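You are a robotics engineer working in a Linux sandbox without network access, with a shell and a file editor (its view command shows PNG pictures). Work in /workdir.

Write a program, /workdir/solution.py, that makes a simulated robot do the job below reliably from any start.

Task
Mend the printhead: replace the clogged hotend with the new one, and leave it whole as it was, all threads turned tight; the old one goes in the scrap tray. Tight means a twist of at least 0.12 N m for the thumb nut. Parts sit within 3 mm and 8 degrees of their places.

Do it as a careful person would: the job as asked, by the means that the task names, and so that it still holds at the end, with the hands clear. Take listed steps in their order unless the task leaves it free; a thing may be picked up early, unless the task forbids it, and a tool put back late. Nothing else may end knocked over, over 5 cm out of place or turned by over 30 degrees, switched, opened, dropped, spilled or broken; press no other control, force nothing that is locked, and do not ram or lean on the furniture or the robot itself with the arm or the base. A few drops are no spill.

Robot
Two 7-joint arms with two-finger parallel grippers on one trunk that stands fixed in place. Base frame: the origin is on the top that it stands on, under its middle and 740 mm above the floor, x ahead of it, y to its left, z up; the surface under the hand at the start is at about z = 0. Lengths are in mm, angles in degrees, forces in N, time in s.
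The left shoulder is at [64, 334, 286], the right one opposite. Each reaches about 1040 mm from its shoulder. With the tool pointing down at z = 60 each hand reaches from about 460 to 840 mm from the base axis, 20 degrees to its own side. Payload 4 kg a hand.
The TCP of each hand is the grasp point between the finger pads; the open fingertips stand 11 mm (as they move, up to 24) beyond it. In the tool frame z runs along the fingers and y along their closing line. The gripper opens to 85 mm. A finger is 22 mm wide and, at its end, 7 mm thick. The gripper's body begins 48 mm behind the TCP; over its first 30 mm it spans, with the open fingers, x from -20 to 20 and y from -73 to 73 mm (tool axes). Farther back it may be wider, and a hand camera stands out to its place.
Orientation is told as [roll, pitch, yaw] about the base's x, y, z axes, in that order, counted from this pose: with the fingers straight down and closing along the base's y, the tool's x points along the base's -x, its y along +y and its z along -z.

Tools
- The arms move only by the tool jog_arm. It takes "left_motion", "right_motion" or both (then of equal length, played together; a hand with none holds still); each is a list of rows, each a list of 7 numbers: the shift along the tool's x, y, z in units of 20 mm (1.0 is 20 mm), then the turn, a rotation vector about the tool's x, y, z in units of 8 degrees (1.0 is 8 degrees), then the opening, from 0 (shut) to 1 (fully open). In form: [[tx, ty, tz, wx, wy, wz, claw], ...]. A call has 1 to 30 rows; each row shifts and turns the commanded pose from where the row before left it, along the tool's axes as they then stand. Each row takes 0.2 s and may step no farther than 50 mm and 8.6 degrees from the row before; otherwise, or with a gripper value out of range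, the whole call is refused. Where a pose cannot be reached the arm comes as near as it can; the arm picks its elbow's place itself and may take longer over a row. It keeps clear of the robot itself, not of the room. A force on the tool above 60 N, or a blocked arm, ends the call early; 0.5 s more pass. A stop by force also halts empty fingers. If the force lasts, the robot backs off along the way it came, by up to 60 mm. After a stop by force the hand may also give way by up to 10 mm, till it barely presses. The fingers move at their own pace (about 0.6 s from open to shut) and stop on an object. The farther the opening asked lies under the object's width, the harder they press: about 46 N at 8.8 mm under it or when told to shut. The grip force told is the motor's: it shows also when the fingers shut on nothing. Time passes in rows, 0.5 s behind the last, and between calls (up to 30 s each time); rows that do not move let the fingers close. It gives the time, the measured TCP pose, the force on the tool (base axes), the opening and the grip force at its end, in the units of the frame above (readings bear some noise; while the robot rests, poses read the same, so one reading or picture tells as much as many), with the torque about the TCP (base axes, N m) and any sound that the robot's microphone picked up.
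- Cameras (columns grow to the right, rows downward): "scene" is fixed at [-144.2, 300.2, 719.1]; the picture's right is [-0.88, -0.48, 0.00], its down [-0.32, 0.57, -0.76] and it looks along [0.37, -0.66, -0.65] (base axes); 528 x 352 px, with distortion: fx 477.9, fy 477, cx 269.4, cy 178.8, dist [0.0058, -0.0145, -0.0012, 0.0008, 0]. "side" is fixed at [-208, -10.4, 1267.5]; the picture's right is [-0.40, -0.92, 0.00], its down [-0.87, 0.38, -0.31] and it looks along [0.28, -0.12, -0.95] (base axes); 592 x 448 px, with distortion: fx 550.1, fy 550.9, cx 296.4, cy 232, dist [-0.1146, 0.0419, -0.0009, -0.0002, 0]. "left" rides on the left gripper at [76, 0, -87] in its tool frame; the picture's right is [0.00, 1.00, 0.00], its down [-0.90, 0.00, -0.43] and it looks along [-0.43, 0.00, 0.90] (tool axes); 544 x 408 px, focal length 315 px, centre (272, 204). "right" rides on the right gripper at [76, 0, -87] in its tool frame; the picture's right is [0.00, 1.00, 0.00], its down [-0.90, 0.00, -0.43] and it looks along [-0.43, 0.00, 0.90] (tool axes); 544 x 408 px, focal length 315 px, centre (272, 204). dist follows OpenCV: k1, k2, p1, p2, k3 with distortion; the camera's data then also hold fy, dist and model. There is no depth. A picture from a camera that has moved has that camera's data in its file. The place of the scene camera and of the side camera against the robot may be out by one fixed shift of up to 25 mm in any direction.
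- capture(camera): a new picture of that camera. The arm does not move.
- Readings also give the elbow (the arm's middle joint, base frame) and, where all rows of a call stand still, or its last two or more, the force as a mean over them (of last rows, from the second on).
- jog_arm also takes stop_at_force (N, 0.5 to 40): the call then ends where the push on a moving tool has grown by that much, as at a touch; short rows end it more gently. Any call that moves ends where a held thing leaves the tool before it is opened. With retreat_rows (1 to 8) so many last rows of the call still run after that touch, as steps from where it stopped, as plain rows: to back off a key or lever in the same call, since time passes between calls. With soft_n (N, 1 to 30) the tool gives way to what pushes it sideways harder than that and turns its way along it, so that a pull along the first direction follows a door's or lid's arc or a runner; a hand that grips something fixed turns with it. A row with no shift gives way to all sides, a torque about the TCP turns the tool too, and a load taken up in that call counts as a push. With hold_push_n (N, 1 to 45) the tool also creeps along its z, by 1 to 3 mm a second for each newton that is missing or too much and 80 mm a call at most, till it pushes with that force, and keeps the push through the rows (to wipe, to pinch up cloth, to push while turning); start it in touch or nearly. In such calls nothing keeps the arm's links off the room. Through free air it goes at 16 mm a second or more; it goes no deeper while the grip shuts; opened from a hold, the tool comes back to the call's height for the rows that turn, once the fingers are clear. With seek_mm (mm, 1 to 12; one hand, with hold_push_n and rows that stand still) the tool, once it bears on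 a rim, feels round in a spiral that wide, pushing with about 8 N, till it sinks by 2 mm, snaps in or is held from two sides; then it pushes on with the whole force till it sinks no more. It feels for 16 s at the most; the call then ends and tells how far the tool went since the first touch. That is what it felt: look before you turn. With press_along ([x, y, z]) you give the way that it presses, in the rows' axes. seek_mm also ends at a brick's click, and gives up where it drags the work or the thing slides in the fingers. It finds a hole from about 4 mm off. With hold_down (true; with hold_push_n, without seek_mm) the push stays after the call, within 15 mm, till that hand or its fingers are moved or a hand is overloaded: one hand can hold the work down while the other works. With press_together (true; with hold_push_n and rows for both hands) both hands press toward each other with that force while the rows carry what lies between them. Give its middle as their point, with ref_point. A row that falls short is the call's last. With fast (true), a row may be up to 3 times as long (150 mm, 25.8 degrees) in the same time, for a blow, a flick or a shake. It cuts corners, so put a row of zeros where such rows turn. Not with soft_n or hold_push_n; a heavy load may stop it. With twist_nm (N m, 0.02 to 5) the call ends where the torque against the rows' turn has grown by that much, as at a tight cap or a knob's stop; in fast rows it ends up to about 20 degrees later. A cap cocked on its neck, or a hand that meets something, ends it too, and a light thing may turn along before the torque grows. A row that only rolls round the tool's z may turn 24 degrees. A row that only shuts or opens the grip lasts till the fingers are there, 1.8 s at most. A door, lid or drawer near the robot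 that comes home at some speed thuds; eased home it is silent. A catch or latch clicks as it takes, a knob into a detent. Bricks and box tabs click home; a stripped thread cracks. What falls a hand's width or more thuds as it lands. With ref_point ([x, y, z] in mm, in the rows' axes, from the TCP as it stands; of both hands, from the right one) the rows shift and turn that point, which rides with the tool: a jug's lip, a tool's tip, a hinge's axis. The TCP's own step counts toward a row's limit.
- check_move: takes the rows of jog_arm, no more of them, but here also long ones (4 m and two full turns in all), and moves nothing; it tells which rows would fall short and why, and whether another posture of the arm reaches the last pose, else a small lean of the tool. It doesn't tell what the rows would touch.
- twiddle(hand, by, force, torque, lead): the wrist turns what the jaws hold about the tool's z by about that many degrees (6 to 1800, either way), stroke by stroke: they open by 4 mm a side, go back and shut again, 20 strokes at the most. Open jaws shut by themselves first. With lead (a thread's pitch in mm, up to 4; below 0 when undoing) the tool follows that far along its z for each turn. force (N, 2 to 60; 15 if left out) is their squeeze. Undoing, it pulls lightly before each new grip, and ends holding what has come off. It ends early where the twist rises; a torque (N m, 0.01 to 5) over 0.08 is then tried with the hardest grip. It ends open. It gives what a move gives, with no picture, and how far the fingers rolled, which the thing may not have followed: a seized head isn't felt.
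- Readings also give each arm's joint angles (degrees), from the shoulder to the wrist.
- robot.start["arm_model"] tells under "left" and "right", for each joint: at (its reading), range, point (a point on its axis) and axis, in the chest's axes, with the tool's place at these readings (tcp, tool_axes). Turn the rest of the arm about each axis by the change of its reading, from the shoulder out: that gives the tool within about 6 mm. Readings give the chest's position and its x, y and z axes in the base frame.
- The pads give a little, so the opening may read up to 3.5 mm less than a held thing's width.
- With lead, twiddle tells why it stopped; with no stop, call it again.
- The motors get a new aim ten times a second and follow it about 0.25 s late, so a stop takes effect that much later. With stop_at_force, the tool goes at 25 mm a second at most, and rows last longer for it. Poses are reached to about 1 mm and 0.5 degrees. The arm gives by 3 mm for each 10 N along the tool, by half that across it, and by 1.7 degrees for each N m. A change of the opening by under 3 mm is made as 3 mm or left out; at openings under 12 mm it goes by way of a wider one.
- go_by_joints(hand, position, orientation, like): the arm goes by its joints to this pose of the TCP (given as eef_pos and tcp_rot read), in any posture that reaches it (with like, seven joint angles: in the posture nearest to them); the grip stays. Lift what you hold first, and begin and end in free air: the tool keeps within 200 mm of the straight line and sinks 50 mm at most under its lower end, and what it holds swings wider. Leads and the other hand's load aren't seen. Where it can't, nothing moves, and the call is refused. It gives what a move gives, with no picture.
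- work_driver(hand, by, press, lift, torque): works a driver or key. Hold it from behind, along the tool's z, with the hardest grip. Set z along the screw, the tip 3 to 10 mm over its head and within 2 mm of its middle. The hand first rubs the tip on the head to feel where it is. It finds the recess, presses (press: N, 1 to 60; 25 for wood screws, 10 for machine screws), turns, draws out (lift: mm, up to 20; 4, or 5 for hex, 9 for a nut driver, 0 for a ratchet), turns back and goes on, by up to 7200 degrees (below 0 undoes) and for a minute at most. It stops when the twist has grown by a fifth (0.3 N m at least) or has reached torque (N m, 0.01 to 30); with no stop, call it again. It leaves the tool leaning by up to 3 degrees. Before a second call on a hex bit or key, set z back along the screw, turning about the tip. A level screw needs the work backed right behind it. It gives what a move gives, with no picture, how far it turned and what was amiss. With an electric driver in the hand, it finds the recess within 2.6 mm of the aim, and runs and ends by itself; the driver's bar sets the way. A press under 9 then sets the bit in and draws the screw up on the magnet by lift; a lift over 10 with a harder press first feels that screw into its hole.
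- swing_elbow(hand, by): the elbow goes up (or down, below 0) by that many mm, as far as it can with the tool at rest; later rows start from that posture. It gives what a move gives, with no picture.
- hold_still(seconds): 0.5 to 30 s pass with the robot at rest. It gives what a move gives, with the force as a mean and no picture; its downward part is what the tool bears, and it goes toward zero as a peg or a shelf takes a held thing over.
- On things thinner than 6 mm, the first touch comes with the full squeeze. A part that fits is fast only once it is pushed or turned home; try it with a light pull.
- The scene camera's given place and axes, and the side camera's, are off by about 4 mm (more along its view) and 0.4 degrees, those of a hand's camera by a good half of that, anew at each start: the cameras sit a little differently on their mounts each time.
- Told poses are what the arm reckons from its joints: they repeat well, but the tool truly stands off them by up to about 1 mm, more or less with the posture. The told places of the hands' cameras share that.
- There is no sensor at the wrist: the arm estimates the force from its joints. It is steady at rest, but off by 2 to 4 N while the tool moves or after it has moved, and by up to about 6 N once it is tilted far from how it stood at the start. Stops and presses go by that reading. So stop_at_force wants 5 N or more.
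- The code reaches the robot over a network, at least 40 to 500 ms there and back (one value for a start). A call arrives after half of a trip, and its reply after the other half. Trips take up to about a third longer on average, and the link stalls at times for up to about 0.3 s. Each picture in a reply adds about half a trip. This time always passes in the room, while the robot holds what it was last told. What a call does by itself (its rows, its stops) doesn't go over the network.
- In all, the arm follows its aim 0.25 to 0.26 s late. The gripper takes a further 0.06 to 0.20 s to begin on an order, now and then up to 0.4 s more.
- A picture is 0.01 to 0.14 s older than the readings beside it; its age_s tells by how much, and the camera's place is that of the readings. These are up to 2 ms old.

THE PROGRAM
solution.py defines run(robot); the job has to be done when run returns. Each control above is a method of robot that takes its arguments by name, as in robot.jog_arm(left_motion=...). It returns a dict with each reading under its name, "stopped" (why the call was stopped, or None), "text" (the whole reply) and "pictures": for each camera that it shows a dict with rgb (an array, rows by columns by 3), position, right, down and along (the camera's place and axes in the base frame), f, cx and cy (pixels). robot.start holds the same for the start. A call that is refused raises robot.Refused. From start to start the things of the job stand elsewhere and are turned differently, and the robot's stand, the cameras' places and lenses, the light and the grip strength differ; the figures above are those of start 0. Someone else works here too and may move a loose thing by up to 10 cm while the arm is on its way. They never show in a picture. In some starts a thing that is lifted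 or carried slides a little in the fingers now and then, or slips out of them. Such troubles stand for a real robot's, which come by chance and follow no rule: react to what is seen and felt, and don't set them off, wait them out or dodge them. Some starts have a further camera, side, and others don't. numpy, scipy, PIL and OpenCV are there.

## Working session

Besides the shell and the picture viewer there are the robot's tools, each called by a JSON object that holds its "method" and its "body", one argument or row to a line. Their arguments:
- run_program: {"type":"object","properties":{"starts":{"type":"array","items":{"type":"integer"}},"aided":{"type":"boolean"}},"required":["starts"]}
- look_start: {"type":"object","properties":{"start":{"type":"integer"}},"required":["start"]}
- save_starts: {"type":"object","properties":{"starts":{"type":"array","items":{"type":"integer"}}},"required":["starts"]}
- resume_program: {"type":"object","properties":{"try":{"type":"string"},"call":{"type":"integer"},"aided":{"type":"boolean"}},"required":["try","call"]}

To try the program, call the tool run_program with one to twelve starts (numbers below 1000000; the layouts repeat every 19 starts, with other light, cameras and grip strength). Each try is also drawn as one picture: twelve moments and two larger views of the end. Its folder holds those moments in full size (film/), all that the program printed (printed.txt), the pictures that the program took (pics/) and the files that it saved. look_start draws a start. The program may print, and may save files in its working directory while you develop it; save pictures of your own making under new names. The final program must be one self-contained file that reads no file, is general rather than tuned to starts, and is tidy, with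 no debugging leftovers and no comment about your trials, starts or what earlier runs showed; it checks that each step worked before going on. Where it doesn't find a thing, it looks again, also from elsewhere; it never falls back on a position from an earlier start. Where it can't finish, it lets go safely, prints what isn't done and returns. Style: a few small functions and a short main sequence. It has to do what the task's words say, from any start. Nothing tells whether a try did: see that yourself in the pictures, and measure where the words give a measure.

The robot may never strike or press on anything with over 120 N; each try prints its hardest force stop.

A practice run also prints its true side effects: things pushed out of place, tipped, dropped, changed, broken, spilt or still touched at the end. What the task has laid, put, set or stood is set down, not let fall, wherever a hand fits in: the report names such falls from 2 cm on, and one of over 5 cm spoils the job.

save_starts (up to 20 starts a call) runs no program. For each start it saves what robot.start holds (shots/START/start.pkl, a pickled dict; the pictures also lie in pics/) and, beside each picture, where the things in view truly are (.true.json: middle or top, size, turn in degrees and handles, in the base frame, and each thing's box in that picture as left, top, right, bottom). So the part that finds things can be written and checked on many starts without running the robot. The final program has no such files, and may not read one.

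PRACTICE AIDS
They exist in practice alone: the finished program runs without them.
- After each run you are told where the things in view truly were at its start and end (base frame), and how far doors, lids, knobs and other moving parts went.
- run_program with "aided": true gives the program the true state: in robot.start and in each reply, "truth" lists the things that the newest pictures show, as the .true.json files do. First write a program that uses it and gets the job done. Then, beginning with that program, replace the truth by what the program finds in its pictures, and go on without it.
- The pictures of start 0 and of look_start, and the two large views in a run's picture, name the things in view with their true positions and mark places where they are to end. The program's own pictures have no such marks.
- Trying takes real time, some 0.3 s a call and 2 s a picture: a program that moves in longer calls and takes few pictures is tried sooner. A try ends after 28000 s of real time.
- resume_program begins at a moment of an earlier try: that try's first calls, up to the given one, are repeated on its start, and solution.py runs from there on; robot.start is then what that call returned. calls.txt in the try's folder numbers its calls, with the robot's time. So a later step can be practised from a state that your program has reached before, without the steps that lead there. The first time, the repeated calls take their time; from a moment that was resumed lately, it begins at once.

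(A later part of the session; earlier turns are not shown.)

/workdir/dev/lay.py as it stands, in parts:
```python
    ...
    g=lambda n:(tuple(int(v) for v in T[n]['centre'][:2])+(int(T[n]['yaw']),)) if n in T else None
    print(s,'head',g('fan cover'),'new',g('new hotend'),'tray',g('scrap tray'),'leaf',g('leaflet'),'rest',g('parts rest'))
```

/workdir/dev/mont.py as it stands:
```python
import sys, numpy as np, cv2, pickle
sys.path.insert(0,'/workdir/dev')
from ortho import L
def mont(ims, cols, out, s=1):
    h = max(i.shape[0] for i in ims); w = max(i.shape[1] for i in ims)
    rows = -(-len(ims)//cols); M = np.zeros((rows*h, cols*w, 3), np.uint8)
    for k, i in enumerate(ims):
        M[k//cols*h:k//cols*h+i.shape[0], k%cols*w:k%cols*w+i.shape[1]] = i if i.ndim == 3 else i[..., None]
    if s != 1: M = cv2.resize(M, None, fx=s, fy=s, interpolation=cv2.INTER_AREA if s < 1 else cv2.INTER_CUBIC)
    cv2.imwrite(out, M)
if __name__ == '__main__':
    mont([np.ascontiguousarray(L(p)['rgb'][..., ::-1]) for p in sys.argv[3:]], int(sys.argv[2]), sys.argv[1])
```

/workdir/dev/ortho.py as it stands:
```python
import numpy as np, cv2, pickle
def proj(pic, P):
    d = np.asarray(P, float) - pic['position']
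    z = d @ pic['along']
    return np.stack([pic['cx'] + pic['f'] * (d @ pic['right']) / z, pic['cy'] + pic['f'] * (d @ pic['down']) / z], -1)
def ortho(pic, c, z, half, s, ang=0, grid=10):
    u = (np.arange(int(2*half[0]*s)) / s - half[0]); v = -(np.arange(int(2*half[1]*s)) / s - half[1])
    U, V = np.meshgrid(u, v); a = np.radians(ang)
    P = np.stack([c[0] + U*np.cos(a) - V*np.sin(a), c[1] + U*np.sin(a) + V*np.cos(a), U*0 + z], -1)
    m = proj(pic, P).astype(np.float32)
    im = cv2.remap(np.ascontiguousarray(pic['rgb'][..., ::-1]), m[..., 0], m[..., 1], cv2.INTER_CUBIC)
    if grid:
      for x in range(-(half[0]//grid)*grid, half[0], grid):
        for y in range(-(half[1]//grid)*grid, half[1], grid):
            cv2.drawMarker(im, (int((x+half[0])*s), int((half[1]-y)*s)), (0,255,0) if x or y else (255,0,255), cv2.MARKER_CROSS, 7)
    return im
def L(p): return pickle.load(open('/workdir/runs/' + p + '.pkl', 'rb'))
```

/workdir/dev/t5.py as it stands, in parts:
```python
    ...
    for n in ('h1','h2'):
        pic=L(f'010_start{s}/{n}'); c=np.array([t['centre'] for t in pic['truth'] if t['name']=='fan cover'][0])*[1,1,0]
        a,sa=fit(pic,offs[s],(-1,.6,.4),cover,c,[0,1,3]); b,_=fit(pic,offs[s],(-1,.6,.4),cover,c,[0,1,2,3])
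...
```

View /workdir/v/a.png

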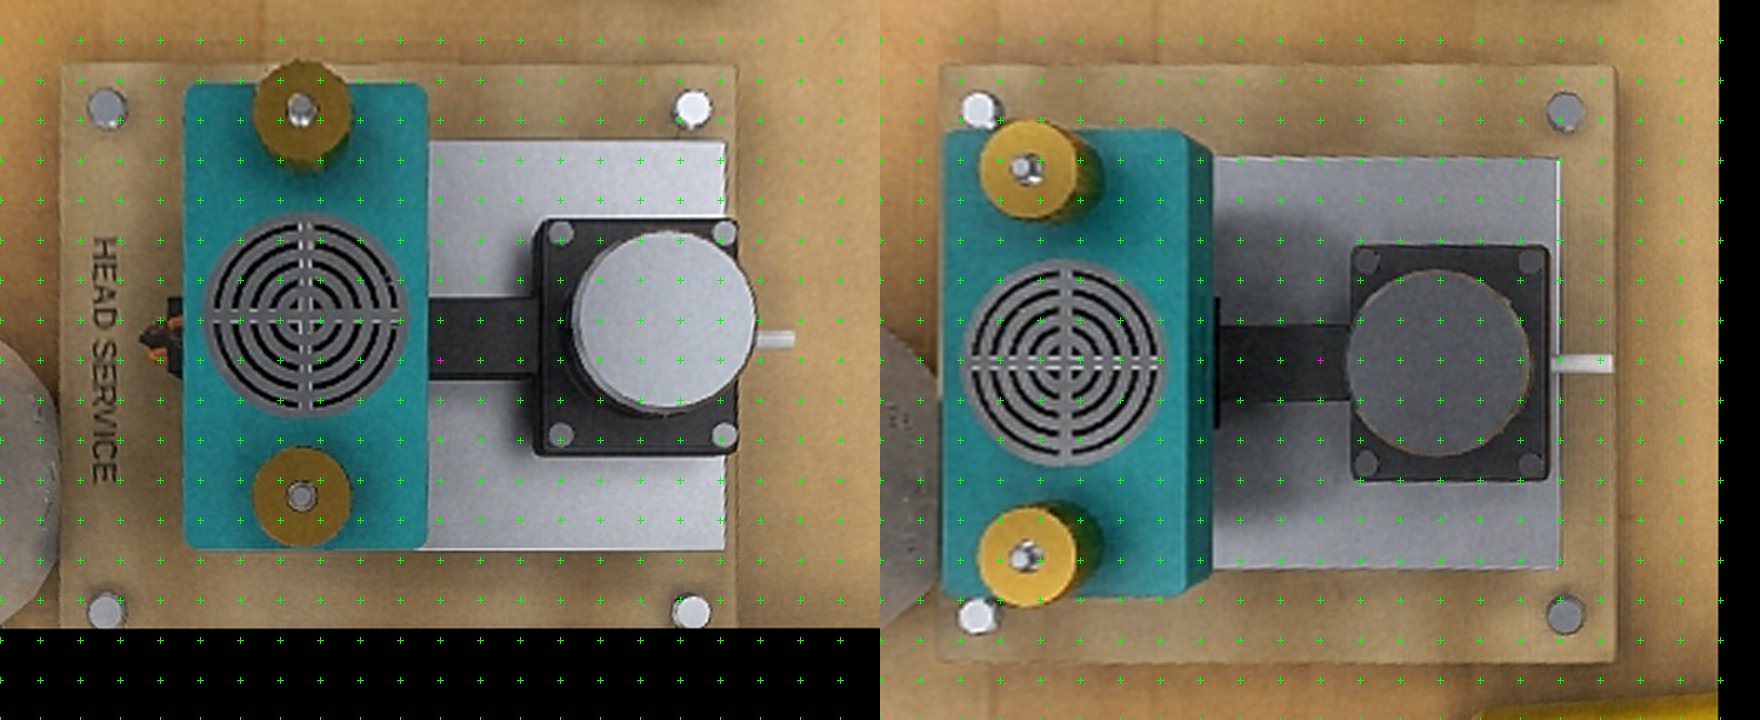

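```bash
mkdir -p /workdir/src; cd /workdir; cat > src/a_geometry.py <<'E'
"""Replaces the printhead's clogged hotend.

Lengths are in mm and angles in degrees. A pose is a 4 x 4 matrix in the base frame. A part's frame lies at the middle
of its underside, x along its length; the fingers close along its y. The printhead's frame lies on the table under the
middle of the fan cover, x towards the extruder.
"""
import itertools
from dataclasses import dataclass, field

import cv2
import numpy as np
from numpy.linalg import inv, norm
from scipy.optimize import minimize
from scipy.spatial.transform import Rotation


class Mishap(Exception):
    """A step went wrong in a way that another try may put right."""


class Stuck(Exception):
    """The job cannot be finished."""


# ---------------------------------------------------------------- poses

def shift(x=0.0, y=0.0, z=0.0):
    pose = np.eye(4)
    pose[:3, 3] = x, y, z
    return pose


def turn(axes, degrees):
    pose = np.eye(4)
    pose[:3, :3] = Rotation.from_euler(axes, degrees, degrees=True).as_matrix()
    return pose


def flat(x, y, z, yaw):
    return shift(x, y, z) @ turn("z", yaw)


def apply(pose, points):
    """The points moved by one pose, or by each of a stack of poses."""
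    return points @ pose[..., :3, :3].swapaxes(-1, -2) + pose[..., None, :3, 3]


def rotvec(pose):
    return Rotation.from_matrix(pose[:3, :3]).as_rotvec(degrees=True)


def apart(a, b):
    """Distance and angle between two poses."""
    return norm(a[:3, 3] - b[:3, 3]), norm(rotvec(inv(a) @ b))


def heading(pose):
    return np.degrees(np.arctan2(pose[1, 0], pose[0, 0]))


def wrap(degrees):
    return (degrees + 180) % 360 - 180


def outline(length, width, corner, z, x=0.0):
    """A level rectangle with rounded corners; a circle where the corners meet."""
    angles = np.radians(np.repeat([0, 90, 180, 270], 7) + np.tile(np.linspace(3, 87, 7), 4))
    rim = np.c_[np.cos(angles), np.sin(angles)]
    return np.c_[np.sign(rim) * [length / 2 - corner, width / 2 - corner] + corner * rim + [x, 0], np.full(28, z)]


DOWN = turn("x", 180)  # fingers down, the camera on the +x side


E
cat > src/b_things.py <<'E'
# ---------------------------------------------------------------- the things

@dataclass(frozen=True)
class Shape:
    size: tuple            # length, width, height
    corner: float          # radius of the upright edges
    colour: str
    holes: tuple = ()      # (x, side, corner radius) of what is not of that colour on the top
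    opening: float = 0.0   # of the fingers on their way past it
    margin: float = 0.0    # the fingertips stay this far above its underside

    @property
    def round(self):
        return self.size[0] == 2 * self.corner


NUT = Shape((18, 18, 11), 9, "brass", ((0, 5.5, 2.75),), opening=28, margin=2)
COVER = Shape((88, 46, 12), 3, "teal", ((0, 38, 19),), opening=58, margin=2)
CLAMP = Shape((84, 30, 5), 3, "black", opening=42, margin=1)
NEW_HOTEND = Shape((26, 22, 14), 0.5, "red", opening=29, margin=4.5)
OLD_HOTEND = Shape((26, 22, 14), 0.5, "grey", opening=29, margin=4.5)
TRAY = Shape((120, 90, 22), 8, "yellow")

STUD_Y = 34         # the studs stand this far to either side of the printhead's middle
NUT_TRAVEL = 4.8    # a nut that is off its thread rests this far above its seat
PITCH = 0.8         # of the thread
TIGHT = 0.12        # N m
TRAY_FLOOR = 4
BLOCK_X = -24.5     # the heater block's middle, from that of the heat sink
HEAD_BOXES = (      # x, y and z ranges: board, plate, feed block, extruder
    ((-65, 104), (-75, 75), (0, 10)), ((-25, 88), (-44, 44), (0, 36)),
    ((21, 48), (-8, 8), (0, 50)), ((48, 92), (-21, 21), (0, 80)))


@dataclass(eq=False)
class Part:
    name: str
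    shape: Shape
    seat: np.ndarray = None    # its place in the printhead's frame
    pose: np.ndarray = None    # where it was last seen
    tried: list = field(default_factory=list)   # grasps that have failed


def solid(pose, x, y, z, radius=0.0):
    """An obstacle: a box of these ranges in the pose's frame, swollen by the radius."""
    low, high = np.array([x, y, z], float).T
    return inv(pose @ shift(*(low + high) / 2)), (high - low) / 2, radius


def part_solid(part):
    length, width, height = part.shape.size
    return solid(part.pose, (-length / 2, length / 2), (-width / 2, width / 2), (0, height))


def distance_to(obstacle, points):
    frame, half, radius = obstacle
    beyond = np.abs(points @ frame[:3, :3].T + frame[:3, 3]) - half
    return norm(np.maximum(beyond, 0), axis=-1) + np.minimum(beyond.max(-1), 0) - radius


# ---------------------------------------------------------------- the hand's build

FULL_OPEN = 85.0
WRIST = 309.5                 # from the wrist joint to the TCP
SHOULDER_Z = 286
WRIST_RANGE = (250, 725)      # the wrist's distance from the shoulder
MAST = np.array([-25.0, 0.0])


def fingertip(gap):
    """How far the fingertips stand beyond the TCP."""
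    return np.interp(gap, (0, 18, 30, 46, 60, 85), (23.9, 24.1, 23.6, 21.7, 19.0, 11.1))


def hand_balls(gap):
    """Balls that fill the hand and the wrist: rows of x, y, z and radius in the tool frame."""
    half, tip = gap / 2, fingertip(gap)
    finger = [(7, half + 3.5, tip - 4, 3.5), (-7, half + 3.5, tip - 4, 3.5), (0, half + 7, tip - 25, 9),
              (0, half + 20, tip - 55, 17), (0, 42 + gap / 8, -65, 20)]
    body = [(0, 0, -90, 40), (80, 0, -100, 24)] + [(0, 0, -z, 46) for z in (140, 195, 250, WRIST)]
    return np.array(finger + [(x, -y, z, r) for x, y, z, r in finger] + body)


def grasp(shape, yaw, pitch=0, roll=0):
    """The tool's pose in the part's frame. Pitch leans it about the closing line, roll across that."""
    dip = 7 * abs(np.sin(np.radians(pitch))) + (shape.opening / 2 + 3) * abs(np.sin(np.radians(roll)))
    lean = turn("ZYX", (yaw, pitch, roll))
    return shift(z=shape.margin + 4 + dip) @ lean @ shift(z=fingertip(shape.size[1]) - 4) @ DOWN


E
cat > src/d_arm.py <<'E'
# ---------------------------------------------------------------- one arm

TRAVEL_Z = 125   # the TCP's least height on the way: what hangs from it clears the printhead


def above(pose, z=TRAVEL_Z):
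    return shift(z=max(0.0, z - pose[2, 3])) @ pose


class Arm:
    """Moves one arm. Ways run in polar coordinates about its base, so that they never wind up the last joint."""

    def __init__(self, robot, side, hub, rest, lookouts):
        self.robot, self.side = robot, side
        self.base = np.add(robot.start["arm_model"][side]["point"][0], robot.start["chest position"])[:2]
        self.hub = self.polar(shift(*hub, 0) @ DOWN)[:2]   # free air in which to turn the hand
        self.rest = flat(*rest) @ DOWN
        self.lookouts = [flat(*place) @ DOWN for place in lookouts]
        self.camera_error = np.zeros(3)
        self.read(robot.start)
        self.aim, self.opening = self.tcp, FULL_OPEN

    def read(self, reply):
        side = self.side
        self.tcp = shift(*reply[f"{side}_eef_pos"]) @ turn("xyz", reply[f"{side}_tcp_rot"]) @ turn("y", 180)
        self.gap, self.twist = reply[f"{side}_finger_gap"], reply[f"{side}_ft_torque"][2]
        self.stopped = reply["stopped"]

    def polar(self, pose):
        """Radius, bearing, height, two leans and the spin, which is 0 with the camera facing away from the base."""
        x, y = pose[:2, 3] - self.base
        bearing = np.degrees(np.arctan2(y, x))
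        angles = Rotation.from_matrix((turn("z", -bearing) @ pose @ DOWN)[:3, :3]).as_euler("XYZ", degrees=True)
        return np.array([np.hypot(x, y), bearing, pose[2, 3], *angles])

    def from_polar(self, q):
        return flat(*self.base, q[2], q[1]) @ shift(q[0]) @ turn("XYZ", q[3:]) @ DOWN

    def steps(self, way, stride, swing):
        """Poses from the present aim along the way, at most a stride and a swing apart."""
        poses, a = [], self.polar(self.aim)
        for b in map(self.polar, way):
            if abs(wrap(b[5] - a[5])) < 45:
                b[5] = a[5] + wrap(b[5] - a[5])
            probes = [self.from_polar(q) for q in np.linspace(a, b, 9)]
            need = 8 * max(max(np.divide(apart(*pair), (stride, swing))) for pair in zip(probes, probes[1:]))
            poses += [self.from_polar(q) for q in np.linspace(a, b, int(np.ceil(need - 1e-3)) + 1)[1:]]
            a = b
        return poses or [self.aim]

    def rows(self, poses, opening):
        moves = [inv(a) @ b for a, b in zip([self.aim] + poses, poses)]
        rows = [np.r_[move[:3, 3] / 20, rotvec(move) / 8, opening / FULL_OPEN].round(5).tolist() for move in moves]
        return {f"{self.side}_motion": rows}

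    def can_follow(self, poses, opening):
        try:
            return "every row is in reach" in self.robot.check_move(**self.rows(poses, opening))["text"]
        except self.robot.Refused:
            return False

    def play(self, poses, **options):
        """Runs through the poses; tells whether that went to the end."""
        for first in range(0, len(poses), 30):
            chunk = poses[first:first + 30]
            self.read(self.robot.jog_arm(**self.rows(chunk, self.opening), **options))
            self.aim = self.tcp if self.stopped else chunk[-1]
            if self.stopped:
                return False
        return True

    def move(self, way):
        """A move through free air."""
        arrived = self.play(self.steps(way, 35, 8.3))
        if not arrived or np.any(np.greater(apart(self.tcp, self.aim), (7, 4))):
            self.aim = self.tcp
            raise Mishap(f"the {self.side} arm did not arrive ({self.stopped or 'it fell short'})")

    def route(self, goal, opening):
        """A way up, across and down to the goal that keeps clear of the robot, or None."""
        start, end = above(self.aim), above(goal)
        high = max(start[2, 3], end[2, 3])
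        by_hub = [self.from_polar(np.r_[self.hub, self.polar(pose)[2:]]) for pose in (start, end)]
        for way in ([above(start, high), above(end, high), end], [start, *by_hub, end]):
            if self.can_follow(self.steps(way + [goal], 200, 120), opening):
                return way
        return None

    def approach(self, goal, opening=None):
        """Goes to the goal or, if that lies low, to the travel height over it."""
        opening = self.opening if opening is None else opening
        way = self.route(goal, opening)
        if way is None:
            raise Mishap(f"the {self.side} arm finds no way")
        self.opening = opening
        self.move(way)

    def feel_to(self, goal, force=7):
        """Moves gently towards the goal until the tool is there or meets something; tells how much is left."""
        near = shift(z=np.clip(self.aim[2, 3] - goal[2, 3], 0, 12)) @ goal
        if self.play(self.steps([near], 5, 2), stop_at_force=force + 1):
            self.play(self.steps([goal], 2, 2), stop_at_force=force)
        return apart(self.tcp, goal)[0]

    def set_fingers(self, opening):
        self.opening = opening
        self.play([self.aim])

    def by_joints(self, pose, joints):
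        angles = Rotation.from_matrix((pose @ turn("y", 180))[:3, :3]).as_euler("xyz", degrees=True)
        self.read(self.robot.go_by_joints(hand=self.side, position=pose[:3, 3].tolist(),
                                          orientation=angles.tolist(), like=list(joints)))
        self.aim = self.tcp

    def look(self):
        """A picture, taken in free air. The aim is set right here if a press has left it off the tool."""
        self.play([self.aim])
        reply = self.robot.capture(camera=self.side)
        self.read(reply)
        if apart(self.tcp, self.aim)[0] > 1.3:
            self.aim = self.tcp
        return View(reply["pictures"][self.side], self.tcp, self.gap, self.camera_error)


E
cat > src/e_job.py <<'E'
# ---------------------------------------------------------------- the work

RIGHT_FOLDED = shift(-77, -650.5, 266.6) @ turn("xyz", (-1.9, 3.4, 9.9)) @ turn("y", 180)
RIGHT_FOLDED_JOINTS = (0, -25, 90, 110, 30, 70, -90)   # leaning back, out of the left arm's way
RIGHT_REST_JOINTS = (-90, 0, 0, 110, 0, 70, 0)
LEANS = (0, 8, -8, 15, -15, 22, -22, 30, -30, 38, -38)


class Bench:
    """Knows where the things are and handles them, with one arm at a time; the left one where it can."""

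    def __init__(self, robot):
        self.left = Arm(robot, "left", hub=(190, -80), rest=(250, 230, 390, 0),
                        lookouts=((240, -130, 330, 0), (120, -130, 330, 0), (240, 50, 330, 0)))
        self.right = Arm(robot, "right", hub=(225, -490), rest=(60, -580, 330, -90),
                         lookouts=((285, -420, 350, -20), (60, -580, 330, -90)))
        self.arm = self.right
        self.nuts = [Part(f"{side} thumb nut", NUT, shift(0, y, 67)) for side, y in (("left", STUD_Y), ("right", -STUD_Y))]
        self.cover = Part("fan cover", COVER, flat(0, 0, 55, 90))
        self.clamp = Part("hotend clamp", CLAMP, flat(0, 0, 50, 90))
        self.old = Part("clogged hotend", OLD_HOTEND, shift(z=36))
        self.new = Part("new hotend", NEW_HOTEND, shift(z=36))
        self.tray = Part("scrap tray", TRAY)
        self.parts = [*self.nuts, self.cover, self.clamp, self.old, self.new, self.tray]
        self.head = self.bare = None
        self.held = self.hold = None    # the part in the fingers, and the tool's pose in its frame

    def use(self, arm):
        if arm is not self.arm:
            self.arm.approach(self.arm.rest, FULL_OPEN)
            if arm is self.left:
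                self.right.by_joints(RIGHT_FOLDED, RIGHT_FOLDED_JOINTS)
            else:
                self.right.by_joints(self.right.rest, RIGHT_REST_JOINTS)
            self.arm = arm

    # ---- finding things

    def survey(self, arm):
        self.use(arm)
        views = []
        for pose in arm.lookouts:
            arm.approach(pose, FULL_OPEN)
            views.append(arm.look())
        arm.camera_error = camera_error(views)
        return [view.corrected(arm.camera_error) for view in views]

    def take_stock(self):
        """Lifts the hands clear of the leaflet, looks the table over and measures where the printhead is."""
        for arm in (self.left, self.right):
            arm.move([above(arm.aim, 380)])
        views = self.survey(self.right) + self.survey(self.left)
        self.bare = bare_table(views)
        self.head = find_head(views)
        if self.head is None:
            raise Stuck("the printhead is not to be seen")
        for part in self.parts:
            part.pose = self.best_sight(part, views) if part in (self.new, self.tray) else self.head @ part.seat
        close = [self.look_at(self.head @ shift(z=67), yaw) for yaw in (0, -90)]
        self.head = refine(close, COVER, self.cover.pose)[0] @ inv(self.cover.seat)
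        for part in self.parts:
            if part not in (self.new, self.tray):
                part.pose = self.head @ part.seat
            elif part.pose is None:
                self.search(part)

    def look_at(self, pose, yaw=0, height=90):
        """A picture of a place from near by, the camera as close to the given side as is comfortable."""
        tools = [flat(*pose[:2, 3], max(TRAVEL_Z, pose[2, 3] + height), yaw + more) @ shift(x, y) @ DOWN
                 for more in range(0, 360, 30) for x in (10, 50, 90) for y in (0, 40, -40)]
        extra = [abs(wrap(heading(tool) - yaw)) / 10 + apart(tool, pose)[0] / 10 for tool in tools]
        cost = self.strain(self.arm, np.array(tools), 60) + extra
        for index in np.argsort(cost)[:8]:
            if np.isfinite(cost[index]) and self.arm.route(tools[index], 60):
                self.arm.approach(tools[index], 60)
                return self.arm.look()
        raise Mishap("no place from which to look")

    def best_sight(self, part, views):
        others = [other for other in self.parts if other is not part and other.pose is not None]
        return sight(views, part, self.head, others)

    def search(self, part):
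        """Looks for a part: around where it was, then from all lookouts."""
        last, part.pose = part.pose, None
        for yaw in () if last is None else (0, -90, 90):
            try:
                part.pose = self.best_sight(part, [self.look_at(last, yaw, height=170)])
            except Mishap:
                break
            if part.pose is not None:
                return
        for arm in (self.left, self.right):
            part.pose = self.best_sight(part, self.survey(arm))
            if part.pose is not None:
                return
        raise Stuck(f"the {part.name} is not to be seen")

    # ---- choosing grasps and places

    def strain(self, arm, tools, opening, touching=()):
        """How awkward each tool pose is: near an obstacle, at the end of the reach or of the last joint's range."""
        balls = hand_balls(opening)
        centres = apply(tools, balls[:, :3])
        posts = [solid(shift(*a.base), (0, 0), (0, 0), (0, SHOULDER_Z), 66) for a in (self.left, self.right)]
        posts.append(solid(shift(*MAST), (0, 0), (0, 0), (0, 200), 50))
        things = [solid(self.head, *box) for box in HEAD_BOXES]
        things += [part_solid(part) for part in self.parts
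                   if part.pose is not None and part not in touching and part is not self.held]
        cost = np.zeros(len(tools))
        for obstacles, wanted, least in ((posts, 8, -14), (things, 3, -5)):
            room = np.min([distance_to(obstacle, centres) - balls[:, 3] for obstacle in obstacles], axis=(0, 2))
            cost += np.where(room < least, np.inf, 3 * np.maximum(0, wanted - room))
        reach = norm(centres[:, -1] - [*arm.base, SHOULDER_Z], axis=1)
        spare = np.minimum(reach - WRIST_RANGE[0], WRIST_RANGE[1] - reach)
        spin = np.abs([arm.polar(tool)[5] for tool in tools])
        return cost + np.where(spare < 0, np.inf, np.maximum(0, 20 - spare)) + np.maximum(0, spin - 135) / 2

    def free_places(self, part):
        """Poses on bare table, near the printhead and within reach of both arms."""
        spread = np.hypot(*part.shape.size[:2]) / 2
        room = cv2.distanceTransform(self.bare.astype(np.uint8), cv2.DIST_L2, 5) * CELL - max(48, spread + 12)
        for obstacle in [solid(self.head, *HEAD_BOXES[0])] + [part_solid(other) for other in self.parts
                                                               if other is not part and other.pose is not None]:
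            room = np.minimum(room, distance_to(obstacle, TABLE) - spread - 28)
        for arm in (self.left, self.right):
            radius = norm(TABLE[..., :2] - arm.base, axis=-1)
            room = np.minimum(room, np.minimum(radius - 245, 670 - radius))
        room = np.minimum(room, norm(TABLE[..., :2] - MAST, axis=-1) - 150)
        merit = 10 * np.minimum(room, 5) - norm(TABLE - self.head[:3, 3], axis=-1)
        merit[room < -15] = -np.inf
        places = []
        while len(places) < 12 and np.isfinite(merit.max()):
            spot = TABLE[np.unravel_index(merit.argmax(), merit.shape)]
            places += [(len(places) * 2 + abs(more) / 30, flat(*spot, heading(part.pose) + more))
                       for more in (0, 90, -90, 180)]
            merit[norm(TABLE - spot, axis=-1) < 50] = -np.inf
        return places

    def tray_places(self, part):
        return [(abs(x) / 4, self.tray.pose @ flat(x, 0, TRAY_FLOOR, yaw) @ shift(12))
                for x in (0, 18, -18) for yaw in range(0, 360, 45)]

    def seat_places(self, part):
        if part.shape.round:
            return [(0, self.head @ part.seat @ flat(0, 0, NUT_TRAVEL, yaw)) for yaw in range(0, 360, 20)]
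        return [(0, self.head @ part.seat)]

    def ranked_places(self, arm, part, hold, places):
        """(cost, place) for the places that suit this hold, the best first."""
        if not places:
            return []
        tools = np.array([place @ hold for _, place in places])
        costs = self.strain(arm, tools, part.shape.opening, (part, self.tray)) + [cost for cost, _ in places]
        return [(costs[i], places[i][1]) for i in np.argsort(costs) if np.isfinite(costs[i])]

    def ranked_grasps(self, arm, part, places, rough):
        """(cost, grasp, hold, place), the best first. A rough grasp comes askew and shifts the part into the hold."""
        shape, options = part.shape, []
        askew = [(0, 0)]
        if rough:
            askew = list(itertools.product((0,) if shape.round else (0, 20, -20, 35, -35), (0, 10, -10, 18, -18)))
        for yaw, pitch in itertools.product(range(0, 360, 30 if shape.round else 180), LEANS):
            hold = grasp(shape, yaw, pitch)
            for end_cost, place in self.ranked_places(arm, part, hold, places)[:1]:
                grasps = np.array([grasp(shape, yaw + skew, pitch, roll) for skew, roll in askew])
                costs = self.strain(arm, part.pose @ grasps, shape.opening, (part,)) + end_cost + abs(pitch)
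                for cost, one, (skew, roll) in zip(costs, grasps, askew):
                    failures = sum(np.allclose(one, failed) for failed in part.tried)
                    options.append((cost + abs(skew) + 3 * abs(roll) + 12 * failures, one, hold, place))
        return sorted((option for option in options if np.isfinite(option[0])), key=lambda option: option[0])

    def choose_grasp(self, part, places, rough):
        """A grasp that serves both the part's pose and one of the places, or None. Changes arms where that helps."""
        for arm in (self.left, self.right):
            options = self.ranked_grasps(arm, part, places, rough)
            if options and (rough or options[0][0] < 90):
                self.use(arm)
                for _, one, hold, place in options[:30 if rough else 8]:
                    if all(arm.route(tool, part.shape.opening) for tool in (part.pose @ one, place @ hold)):
                        return one, hold
        return None

    # ---- picking and placing

    def check_grip(self, part):
        if abs(self.arm.gap - part.shape.size[1]) > 3:
            self.held = None
            raise Mishap(f"the {part.name} is not in the fingers")

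    def pick(self, part, one, hold):
        arm = self.arm
        arm.approach(part.pose @ one, part.shape.opening)
        if not self.is_there(part, arm.look()):
            raise Mishap(f"the {part.name} is not where it was")
        part.tried.append(one)
        goal = part.pose @ one
        arm.move([above(goal)])
        if arm.feel_to(goal) > 2 and arm.feel_to(goal) > 2:
            raise Mishap(f"the fingers met something beside the {part.name}")
        arm.set_fingers(0)
        self.check_grip(part)
        self.held, self.hold = part, hold
        self.lift()
        part.tried.clear()

    def lift(self):
        goal = above(self.arm.aim)
        for force in (8, 14):
            if self.arm.feel_to(goal, force) < 4:
                break
            self.check_grip(self.held)
        else:
            raise Mishap(f"the {self.held.name} does not come free")
        self.check_grip(self.held)

    def is_there(self, part, view):
        """Measures the part's pose anew; tells whether it is still about where it was."""
        seen = follow(view, part)
        if seen is None:
            return False
        part.pose = seen
        return True

    def put(self, places, fitted=False):
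        """Sets the held part down at the best of the places; a fitted one is felt onto its studs or into its pocket."""
        arm, part = self.arm, self.held
        options = self.ranked_places(arm, part, self.hold, places(part))[:8]
        place = next((place for _, place in options if arm.route(place @ self.hold, part.shape.opening)), None)
        if place is None:
            raise Mishap(f"no place suits this hold on the {part.name}")
        arm.approach(place @ self.hold)
        view = arm.look()
        self.check_grip(part)
        if places == self.tray_places:
            before = self.tray.pose
            if not self.is_there(self.tray, view) or apart(before, self.tray.pose)[0] > 10:
                raise Mishap("the scrap tray is not where it was")
        self.hold = hold_seen(view, part.shape, self.hold)
        goal = place @ self.hold
        arm.approach(goal)
        self.set_down(goal, fitted)
        arm.set_fingers(part.shape.opening)
        self.held, part.pose = None, place
        arm.move([above(arm.aim)])
        if not self.is_there(part, arm.look()) or fitted and not self.is_seated(part):
            raise Mishap(f"the {part.name} did not stay in its place")

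    def set_down(self, goal, fitted):
        arm, part = self.arm, self.held
        for attempt in range(3):
            arm.feel_to(shift(z=-4) @ goal)
            self.check_grip(part)
            if fitted and arm.tcp[2, 3] > goal[2, 3] + 1.5:
                arm.play([arm.aim] * 3, hold_push_n=8, seek_mm=3)
                self.check_grip(part)
            if arm.tcp[2, 3] < goal[2, 3] + (2 if fitted else 4):
                return
        raise Mishap(f"the {part.name} does not go down into its place")

    def is_seated(self, part):
        distance, angle = apart(shift(z=-part.pose[2, 3] + part.seat[2, 3]) @ part.pose, self.head @ part.seat)
        return distance < 2.5 and (part.shape.round or angle < 5)

    def recover(self, part):
        """After a mishap: back up, lay down what is held, and find the part again."""
        arm = self.arm
        if self.held is not None and abs(arm.gap - part.shape.size[1]) > 3:
            self.held = None
        if self.held is None:
            part.pose = flat(*arm.tcp[:2, 3], 0, heading(part.pose))
            arm.opening = max(arm.opening, part.shape.opening)
        arm.move([above(arm.aim)])
        if self.held is not None:
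            self.put(self.free_places)
        else:
            self.search(part)
        if part is self.old:
            self.search(self.tray)

    def bring(self, part, places, fitted=False):
        """Takes the part to one of the places, by way of the table where no single grasp serves both ends."""
        troubled = False
        for _ in range(10):
            try:
                if troubled:
                    self.recover(part)
                    troubled = False
                if self.held is None:
                    direct = self.choose_grasp(part, places(part), rough=places == self.free_places)
                    choice = direct or self.choose_grasp(part, self.free_places(part), rough=True)
                    if choice is None:
                        raise Stuck(f"the {part.name} is out of reach")
                    self.pick(part, *choice)
                    if not direct:
                        self.put(self.free_places)
                        continue
                return self.put(places, fitted)
            except Mishap as why:
                print(f"trying again: {why}")
                troubled = True
        raise Stuck(f"the {part.name} could not be brought to its place")

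    # ---- the thumb nuts

    def reach_for(self, nut):
        """Opens the fingers round the nut. Gives the tool's poses over the longest comfortable stroke, anticlockwise."""
        self.use(self.left)
        arm, stud, options = self.arm, self.head @ nut.seat, []
        for pitch in LEANS[:7]:
            step = 7.5 if pitch else 22.5
            tools = np.array([stud @ grasp(NUT, yaw, pitch) for yaw in np.arange(0, 720, step)])
            costs = self.strain(arm, tools, NUT.opening, self.parts)
            for stroke, first in itertools.product((270, 180, 135, 90), range(0, len(tools) // 2, round(22.5 / step))):
                part = slice(first, first + round(stroke / step) + 1)
                effort = (5 + 0.4 * stroke / step) * 360 / stroke
                options.append((effort + abs(pitch) / 2 + costs[part].max(), list(tools[part])))
        for cost, sweep in sorted(options, key=lambda option: option[0])[:12]:
            middle = len(sweep) // 2
            if np.isfinite(cost) and all(arm.route(sweep[i], NUT.opening) for i in (0, middle, -1)):
                arm.approach(sweep[middle], NUT.opening)
                arm.look()
                if arm.feel_to(sweep[middle]) > 2 and arm.feel_to(sweep[middle]) > 2:
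                    raise Mishap(f"the fingers met something beside the {nut.name}")
                return sweep
        raise Stuck(f"no room to turn the {nut.name}")

    def stroke(self, nut, sweep, press=0.0):
        """Goes to the sweep's beginning with open fingers, grips the nut and turns it; tells how far."""
        arm = self.arm
        arm.set_fingers(NUT.opening)
        here = int(np.argmin([apart(arm.aim, pose)[1] for pose in sweep]))
        if not arm.play([sweep[here]] + sweep[here::-1]):
            raise Mishap(f"the hand met something beside the {nut.name}")
        arm.set_fingers(0)
        self.check_grip(nut)
        pressed = [shift(z=-press) @ pose for pose in sweep]
        arm.play(pressed, twist_nm=0.4)
        return int(np.argmin([apart(arm.aim, pose)[1] for pose in sweep])) * apart(*sweep[:2])[1]

    def comes_off(self):
        """Pulls lightly on the gripped nut."""
        start = self.arm.tcp[2, 3]
        self.arm.feel_to(shift(z=6) @ self.arm.aim, force=6)
        return self.arm.tcp[2, 3] > start + 3

    def unscrew(self, nut):
        """Turns the nut off its thread and lifts it from the stud; tells how far it was turned."""
        sweep, turned = self.reach_for(nut), 0.0
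        while turned < 12 * 360:
            rise = shift(z=min(NUT_TRAVEL, PITCH * turned / 360))
            turned += max(30, self.stroke(nut, [rise @ pose for pose in sweep]))
            nut.pose = self.head @ nut.seat @ flat(0, 0, NUT_TRAVEL, 0)
            hold = inv(nut.pose) @ self.arm.aim
            if self.comes_off():
                self.held, self.hold = nut, hold
                return turned
        raise Stuck(f"the {nut.name} does not come off")

    def felt_twist(self, sweep):
        """The twist that the nut bears under the hardest grip: the mean reading with the fingers shut, less that open."""
        arm, means = self.arm, []
        axis = shift(*self.nut_axis(sweep))
        for opening in (NUT.opening, 0):
            arm.set_fingers(NUT.opening)
            here = int(np.argmin([apart(arm.aim, pose)[1] for pose in sweep]))
            arm.play([sweep[here]] + sweep[here::-1])
            arm.set_fingers(opening)
            readings = []
            for _ in range(8):
                arm.play([axis @ turn("z", -6) @ inv(axis) @ arm.aim])
                readings.append(arm.twist)
            means.append(np.mean(readings))
        return means[1] - means[0]

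    def nut_axis(self, sweep):
        return min(((self.head @ nut.seat)[:3, 3] for nut in self.nuts), key=lambda p: norm(p - sweep[0][:3, 3]))

    def screw_down(self, nut, degrees):
        """Turns the nut down its thread by about that much, and on until it is tight; tells whether it is."""
        sweep, turned, tight = self.reach_for(nut)[::-1], 0.0, False
        if degrees:
            for _ in range(4):
                turned = self.stroke(nut, sweep, press=1)
                if not self.comes_off():
                    break
            else:
                raise Mishap(f"the {nut.name} does not catch its thread")
        for _ in range(4):
            while turned < degrees:
                turned += max(30, self.stroke(nut, sweep, press=0.5))
            tight = self.felt_twist(sweep) >= TIGHT
            if tight:
                break
            degrees = turned + 270
        self.arm.set_fingers(NUT.opening)
        self.arm.move([above(self.arm.aim)])
        nut.pose = self.head @ nut.seat
        return tight

    def stand_clear(self):
        self.use(self.left)
        self.left.approach(self.left.rest, FULL_OPEN)


def mend(bench):
    bench.take_stock()
    turns = {}
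    for nut in bench.nuts:
        turns[nut] = bench.unscrew(nut)
        bench.lift()
        bench.bring(nut, bench.free_places)
    for part in (bench.cover, bench.clamp):
        bench.bring(part, bench.free_places)
    bench.bring(bench.old, bench.tray_places)
    for part in (bench.new, bench.clamp, bench.cover):
        bench.bring(part, bench.seat_places, fitted=True)
    for nut in bench.nuts:
        bench.bring(nut, bench.seat_places, fitted=True)
        print(nut.name, bench.screw_down(nut, turns[nut]))
    for nut in bench.nuts:
        print(nut.name, bench.screw_down(nut, 0))
    bench.stand_clear()


def run(robot):
    bench = Bench(robot)
    try:
        mend(bench)
    except (Stuck, Mishap) as why:
        print("not done:", why)
E
cat > src/c_vision.py <<'E'
# ---------------------------------------------------------------- seeing

CAMERA = shift(76, 0, -87) @ turn("y", -25.5) @ turn("z", 90)   # in the tool frame: x right, y down, z along the view
CELL = 4
TABLE = np.dstack(np.meshgrid(np.arange(-100, 460, CELL), np.arange(-720, 320, CELL)) + (np.zeros((260, 140)),))


class View:
    """One picture of a hand's camera."""

    def __init__(self, picture, tcp, gap, error):
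        self.picture, self.tcp, self.gap, self.error = picture, tcp, gap, error
        self.rgb = picture["rgb"].astype(np.float32)
        self.camera = shift(*picture["position"] + tcp[:3, :3] @ error)
        self.camera[:3, :3] = np.transpose([picture[axis] for axis in ("right", "down", "along")])

    def corrected(self, error):
        return View(self.picture, self.tcp, self.gap, error)

    def pixels(self, points, camera=None):
        camera = self.camera if camera is None else camera
        local = (points - camera[:3, 3]) @ camera[:3, :3]
        scale = self.picture["f"] / np.maximum(local[..., 2:], 1)
        return (local[..., :2] * scale + [self.picture["cx"] - 0.5, self.picture["cy"] - 0.5]).astype(np.float32)

    def clear(self):
        """1 where the fingers do not hide the scene."""
        mask = np.ones(self.rgb.shape[:2], np.float32)
        half, tip = self.gap / 2, fingertip(self.gap)
        finger = np.array([(12, half - 1, tip + 1), (-12, half - 1, tip + 1), (12, half + 12, tip), (-20, half - 4, -40),
                           (20, half + 36, tip - 45), (20, 85, -70), (20, half - 4, -60), (-20, 85, -70)])
        for side in (1, -1):
            corners = self.pixels(finger * [1, side, 1], shift(*self.error) @ CAMERA)
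            cv2.fillConvexPoly(mask, cv2.convexHull(corners).astype(np.int32), 0)
        mask[-30:] = 0
        return mask


def sample(image, pixels):
    return cv2.remap(image, pixels[..., 0], pixels[..., 1], cv2.INTER_LINEAR)


def camera_error(views):
    return np.zeros(3)


def wood(view):
    """1 where the picture shows bare table."""
    rgb = cv2.GaussianBlur(view.rgb, (0, 0), 1.2) + 5
    red, green, blue = rgb.transpose(2, 0, 1)
    warm = (red > green) & (blue < 0.85 * green) & (green > 60)
    usual = np.median(rgb[warm], axis=0)
    redness, blueness = np.log(red / green * usual[1] / usual[0]), np.log(blue / green * usual[1] / usual[2])
    return ((np.abs(redness) < 0.17) & (blueness < 0.6 * np.log(usual[1] / usual[2])) & (blueness > -0.35)
            & (green > 0.4 * usual[1])).astype(np.float32)


def bare_table(views):
    bare = np.max([sample(wood(view) * view.clear(), view.pixels(TABLE)) for view in views], axis=0) > 0.5
    return cv2.medianBlur(bare.astype(np.uint8), 3) > 0


E
cat > dev/aid.py <<'E'


# ================= development wrapper =================
import pickle, functools, traceback
np.set_printoptions(precision=1, suppress=True, linewidth=200)
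LOG = open('log.txt', 'w'); STATE = dict(n=0, t=0, truth=[])
def log(*a): print('%6.1f' % STATE['t'], *a, file=LOG, flush=True)
NAMES = {NUT: 'thumb nut', COVER: 'fan cover', CLAMP: 'hotend clamp', NEW_HOTEND: 'new hotend', OLD_HOTEND: 'clogged hotend', TRAY: 'scrap tray'}
def true_poses(truth, shape):
    out = []
    for t in truth:
        if t['name'] == NAMES[shape]:
            c = t['centre']; hot = 'hotend' in t['name'] and 'clamp' not in t['name']
            p = flat(c[0], c[1], t['foot_top_z'][0], t['yaw'] + 90 * hot) @ shift(12 * hot)
            out.append((p, t['tilt']))
    return out
def P(p): return None if p is None else '(%.1f %.1f %.1f y%.1f t%.0f)' % (*p[:3, 3], heading(p), np.degrees(np.arccos(min(1, abs(p[2, 2])))))
def brief(truth): return ' '.join('%s%s/%d/%d' % (t['name'].split()[-1][:5] if 'hotend' not in t['name'] or 'clamp' in t['name'] else t['name'][:3], [int(v) for v in t['centre']], t['yaw'], t['tilt']) for t in truth if t['name'] in NAMES.values())
class Spy:
    def __init__(s, r): s.r = r; s.start = r.start; s.Refused = r.Refused
    def __getattr__(s, name):
        def call(**k):
            try: o = getattr(s.r, name)(**k)
            except s.r.Refused as e: log('  REFUSED', name, str(e)[:200]); raise
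            STATE['t'] = o.get('time_s', STATE['t']); STATE['truth'] = o.get('truth') or STATE['truth']
            side = 'right' if 'right_motion' in k or 'right' in (k.get('hand'), k.get('camera')) else 'left'
            if name == 'check_move':
                if 'every row' not in o['text']: log('    chk', o['text'][o['text'].find('('):][:90])
            else:
                opts = {a: b for a, b in k.items() if 'motion' not in a and a not in ('position', 'orientation', 'like')}
                log('    ', name[:3], side[0], len(k.get(side + '_motion', [])), opts or '', o[side + '_eef_pos'], o[side + '_tcp_rot'], 'g', o[side + '_finger_gap'], o[side + '_grip_force'], 'F', o[side + '_force'], 'T', o[side + '_ft_torque'][2], 'q', [int(v) for v in o[side + '_joint angles']], (o['stopped'] or '')[:110], {a: b for a, b in o.items() if 'sound' in a or 'hear' in a} or '')
                if name == 'capture':
                    STATE['n'] += 1; pic = o['pictures'][side]; pic['truth'] = o.get('truth', []); pic['n'] = STATE['n']
                    log('   pic', STATE['n'], brief(pic['truth']))
            return o
        return call
_look = Arm.look
def look(self):
    v = _look(self); b = STATE['bench']
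    pickle.dump(dict(picture=v.picture, tcp=v.tcp, gap=v.gap, error=v.error, side=self.side, held=b.held and b.held.name, hold=b.hold, head=b.head, poses={p.name: p.pose for p in b.parts}), open('v%03d.pkl' % v.picture['n'], 'wb'))
    return v
Arm.look = look
def traced(cls, name):
    f = getattr(cls, name)
    def g(self, *a, **k):
        log('>', name, *[getattr(x, 'name', getattr(x, '__name__', getattr(x, 'side', P(x) if isinstance(x, np.ndarray) else ''))) for x in a], k or '')
        try: r = f(self, *a, **k)
        except (Mishap, Stuck) as e: log('<', name, '!!', e, '|', brief(STATE['truth'])); raise
        if isinstance(r, (float, bool, np.floating, np.bool_)): log('<', name, r, '|', brief([t for t in STATE['truth'] if 'nut' in t['name']]) if name in ('felt_twist', 'stroke') else '')
        return r
    setattr(cls, name, g)
for _n in 'take_stock search pick put set_down recover bring reach_for unscrew felt_twist screw_down stroke'.split(): traced(Bench, _n)
_run = run
_init = Bench.__init__
def init(self, robot): _init(self, robot); STATE['bench'] = self
Bench.__init__ = init
def run(robot):
    try: _run(Spy(robot))
    except Exception: log(traceback.format_exc()); print(traceback.format_exc()[-600:])
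E
cat > dev/truthsee.py <<'E'

def nearest_truth(views, part, others=()):
    c = [p for v in views for p, tilt in true_poses(v.picture['truth'], part.shape)]
    c = [p for p in c if not any(o.shape is part.shape and apart(o.pose, p)[0] < 12 for o in others)]
    if not c: return None
    if part.pose is None: return c[0]
    p = min(c, key=lambda p: apart(p, part.pose)[0])
    if part.shape.round: return flat(*p[:3, 3], heading(part.pose))
    if part.shape in (COVER, CLAMP, TRAY) and abs(wrap(heading(p) - heading(part.pose))) > 90: p = p @ turn('z', 180)
    return p
def sight(views, part, head, others): return nearest_truth(views, part, others)
def follow(view, part):
    p = nearest_truth([view], part)
    return p if p is not None and apart(p, part.pose)[0] < 15 and apart(p, part.pose)[1] < 20 else None
def find_head(views):
    p = nearest_truth(views, Part('', COVER)); return flat(*p[:2, 3], 0, 0)
def refine(views, shape, pose): return pose, 1
def hold_seen(view, shape, hold):
    guess = view.tcp @ inv(hold); p = nearest_truth([view], Part('', shape, pose=guess))
    if p is None: return hold
    d = (inv(view.tcp) @ p)[:3, 3] - inv(hold)[:3, 3]; log('   in hand off', d)
    return inv(shift(d[0], 0, d[2]) @ inv(hold)) if norm(d) > 2.5 else hold
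E
cat > dev/mk.sh <<'E'
cd /workdir; cat src/*.py > dev/sol.py
case $1 in truth) cat dev/sol.py dev/aid.py dev/truthsee.py;; spy) cat dev/sol.py dev/aid.py;; *) cat dev/sol.py;; esac > solution.py
python -m pyflakes solution.py 2>/dev/null | head; python -c "import solution" && rm -f log.txt
E
sh dev/mk.sh truth
cat > dev/t6.py <<'E'
import sys; sys.path.insert(0,'/workdir/dev')
from mont import *
from sol import *
ims=[];ms=[]
for s in (20,21,22,23,26,28,30,31,33,34,36,37):
    vs=[]
    for n in 's3 s4 s2'.split():
        p=L(f'010_start{s}/{n}'); T=shift(*p['tcp']); T[:3,:3]=p['R']; vs.append(View(p,T,p['gap'],np.zeros(3)))
    b=bare_table(vs); o=sample(vs[0].rgb,vs[0].pixels(TABLE))[...,::-1]
    ims+=[cv2.resize(np.hstack([o,np.dstack([b*255]*3)])[::-1].astype(np.uint8),None,fx=1.3,fy=1.3)]
mont(ims,6,'v/a.png')
for n in ['003_start0/gap85','003_start0/gap60','003_start0/gap30','003_start0/gap0']:
    p=L(n); T=shift(*p['tcp']); T[:3,:3]=p['R']; v=View(p,T,p['gap'],np.zeros(3)); im=v.rgb[...,::-1].copy(); im[v.clear()==0]+=(0,0,90); ms.append(np.clip(im,0,255).astype(np.uint8))
    print(np.round(inv(T)@v.camera-CAMERA,2))
mont(ms,4,'v/b.png',.8)
E
python dev/t6.py | tail -4
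```

```text
[[ 0.   -0.    0.   -0.02]
 [-0.    0.    0.   -0.22]
 [-0.    0.    0.   -0.1 ]
 [ 0.    0.    0.    0.  ]]
```

View /workdir/v/a.png

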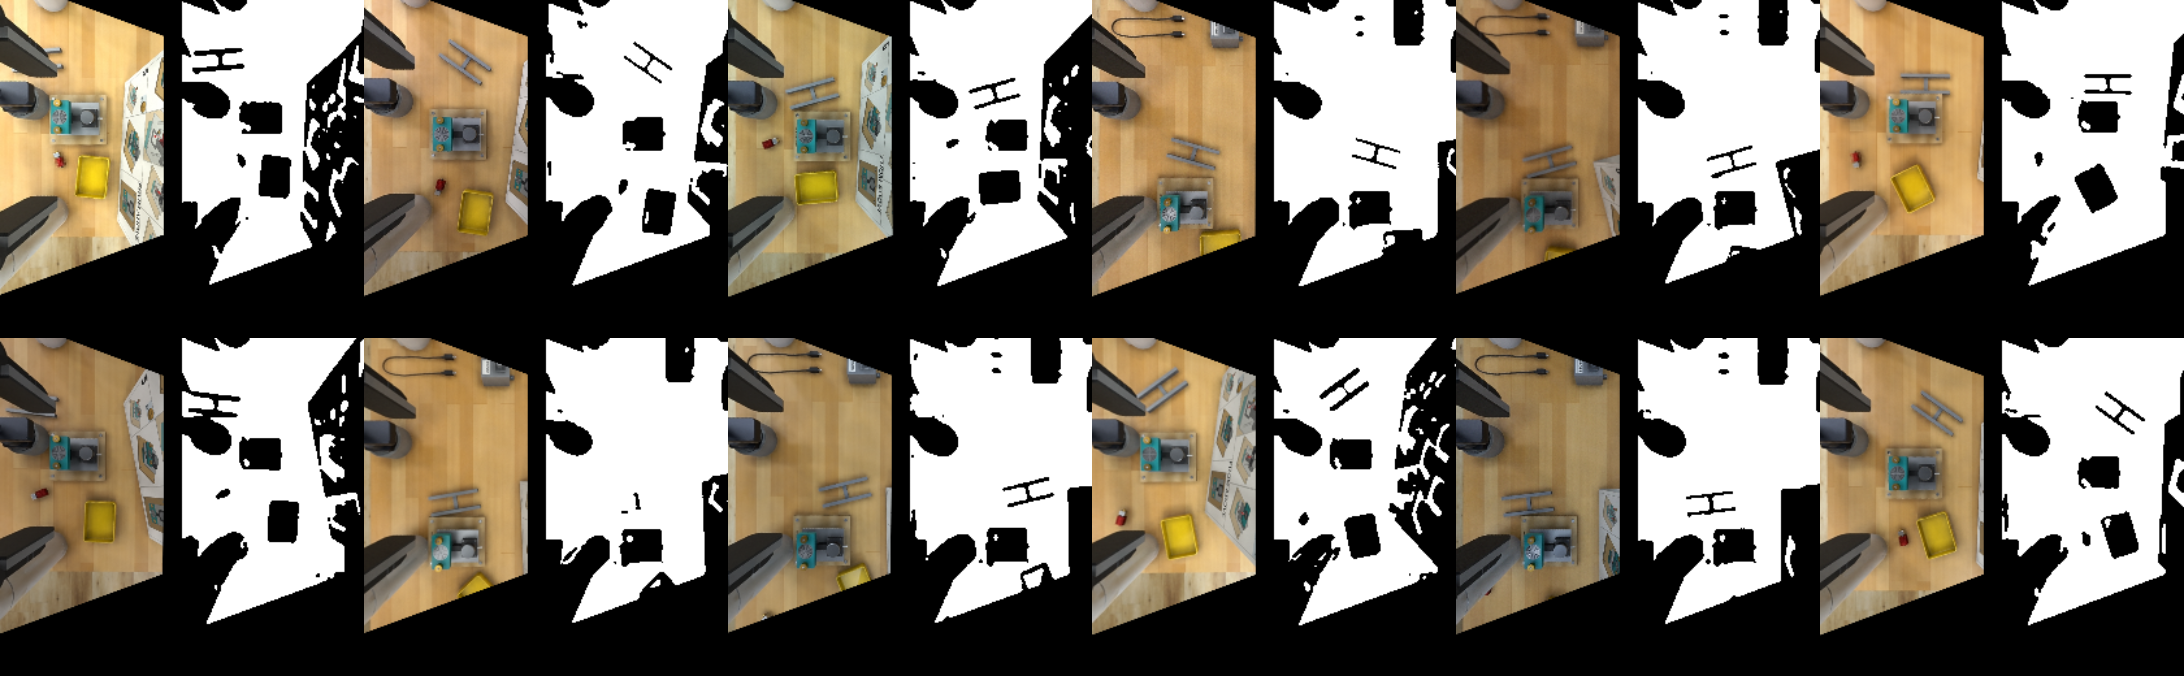

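View /workdir/v/b.png

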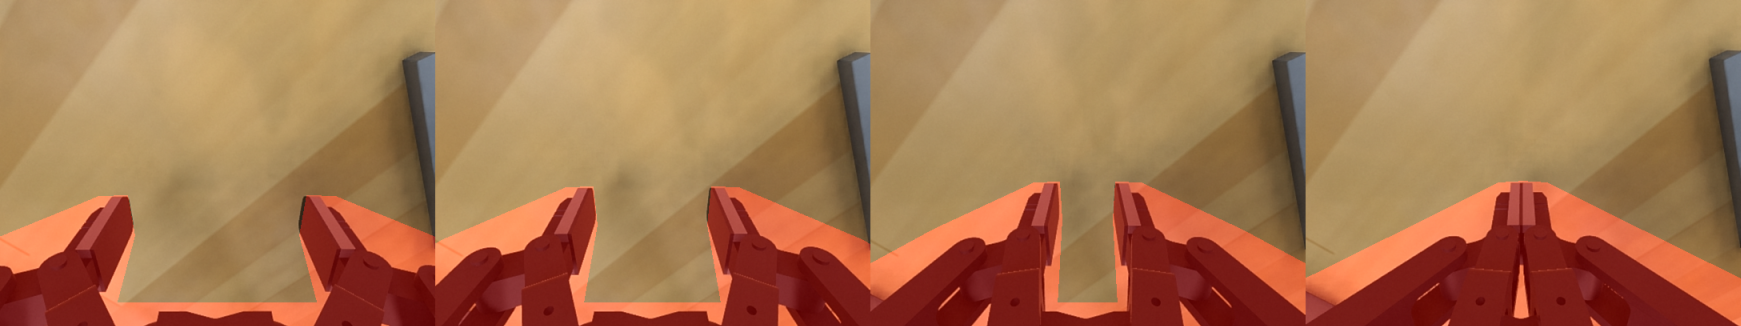

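```bash
cd /workdir; python - <<'E'
import re
p='src/c_vision.py'; s=open(p).read()
a=s.index('def bare_table')
s=s[:a]+'''def bare_table(views):
    """Which cells of the table are bare, each judged by the view from the most nearly overhead."""
    bare = np.array([sample(wood(view), view.pixels(TABLE)) > 0.6 for view in views])
    distance = [norm(TABLE - view.camera[:3, 3], axis=-1) + 1e4 * (sample(view.clear(), view.pixels(TABLE)) < 1)
                for view in views]
    chosen = np.take_along_axis(bare, np.argmin(distance, axis=0)[None], axis=0)[0] & (np.min(distance, axis=0) < 1e4)
    return cv2.medianBlur(chosen.astype(np.uint8), 3) > 0


'''
s=s.replace("(0, 0), 1.2) + 5","(0, 0), 0.9) + 5").replace("blueness < 0.6 *","blueness < 0.5 *")
s=s.replace("[(12, half - 1, tip + 1), (-12, half - 1, tip + 1)","[(12, half - 2, tip + 1), (-12, half - 2, tip + 1)")
open(p,'w').write(s)
E
sh dev/mk.sh truth; python dev/t6.py >/dev/null
```

```text
(no output)
```

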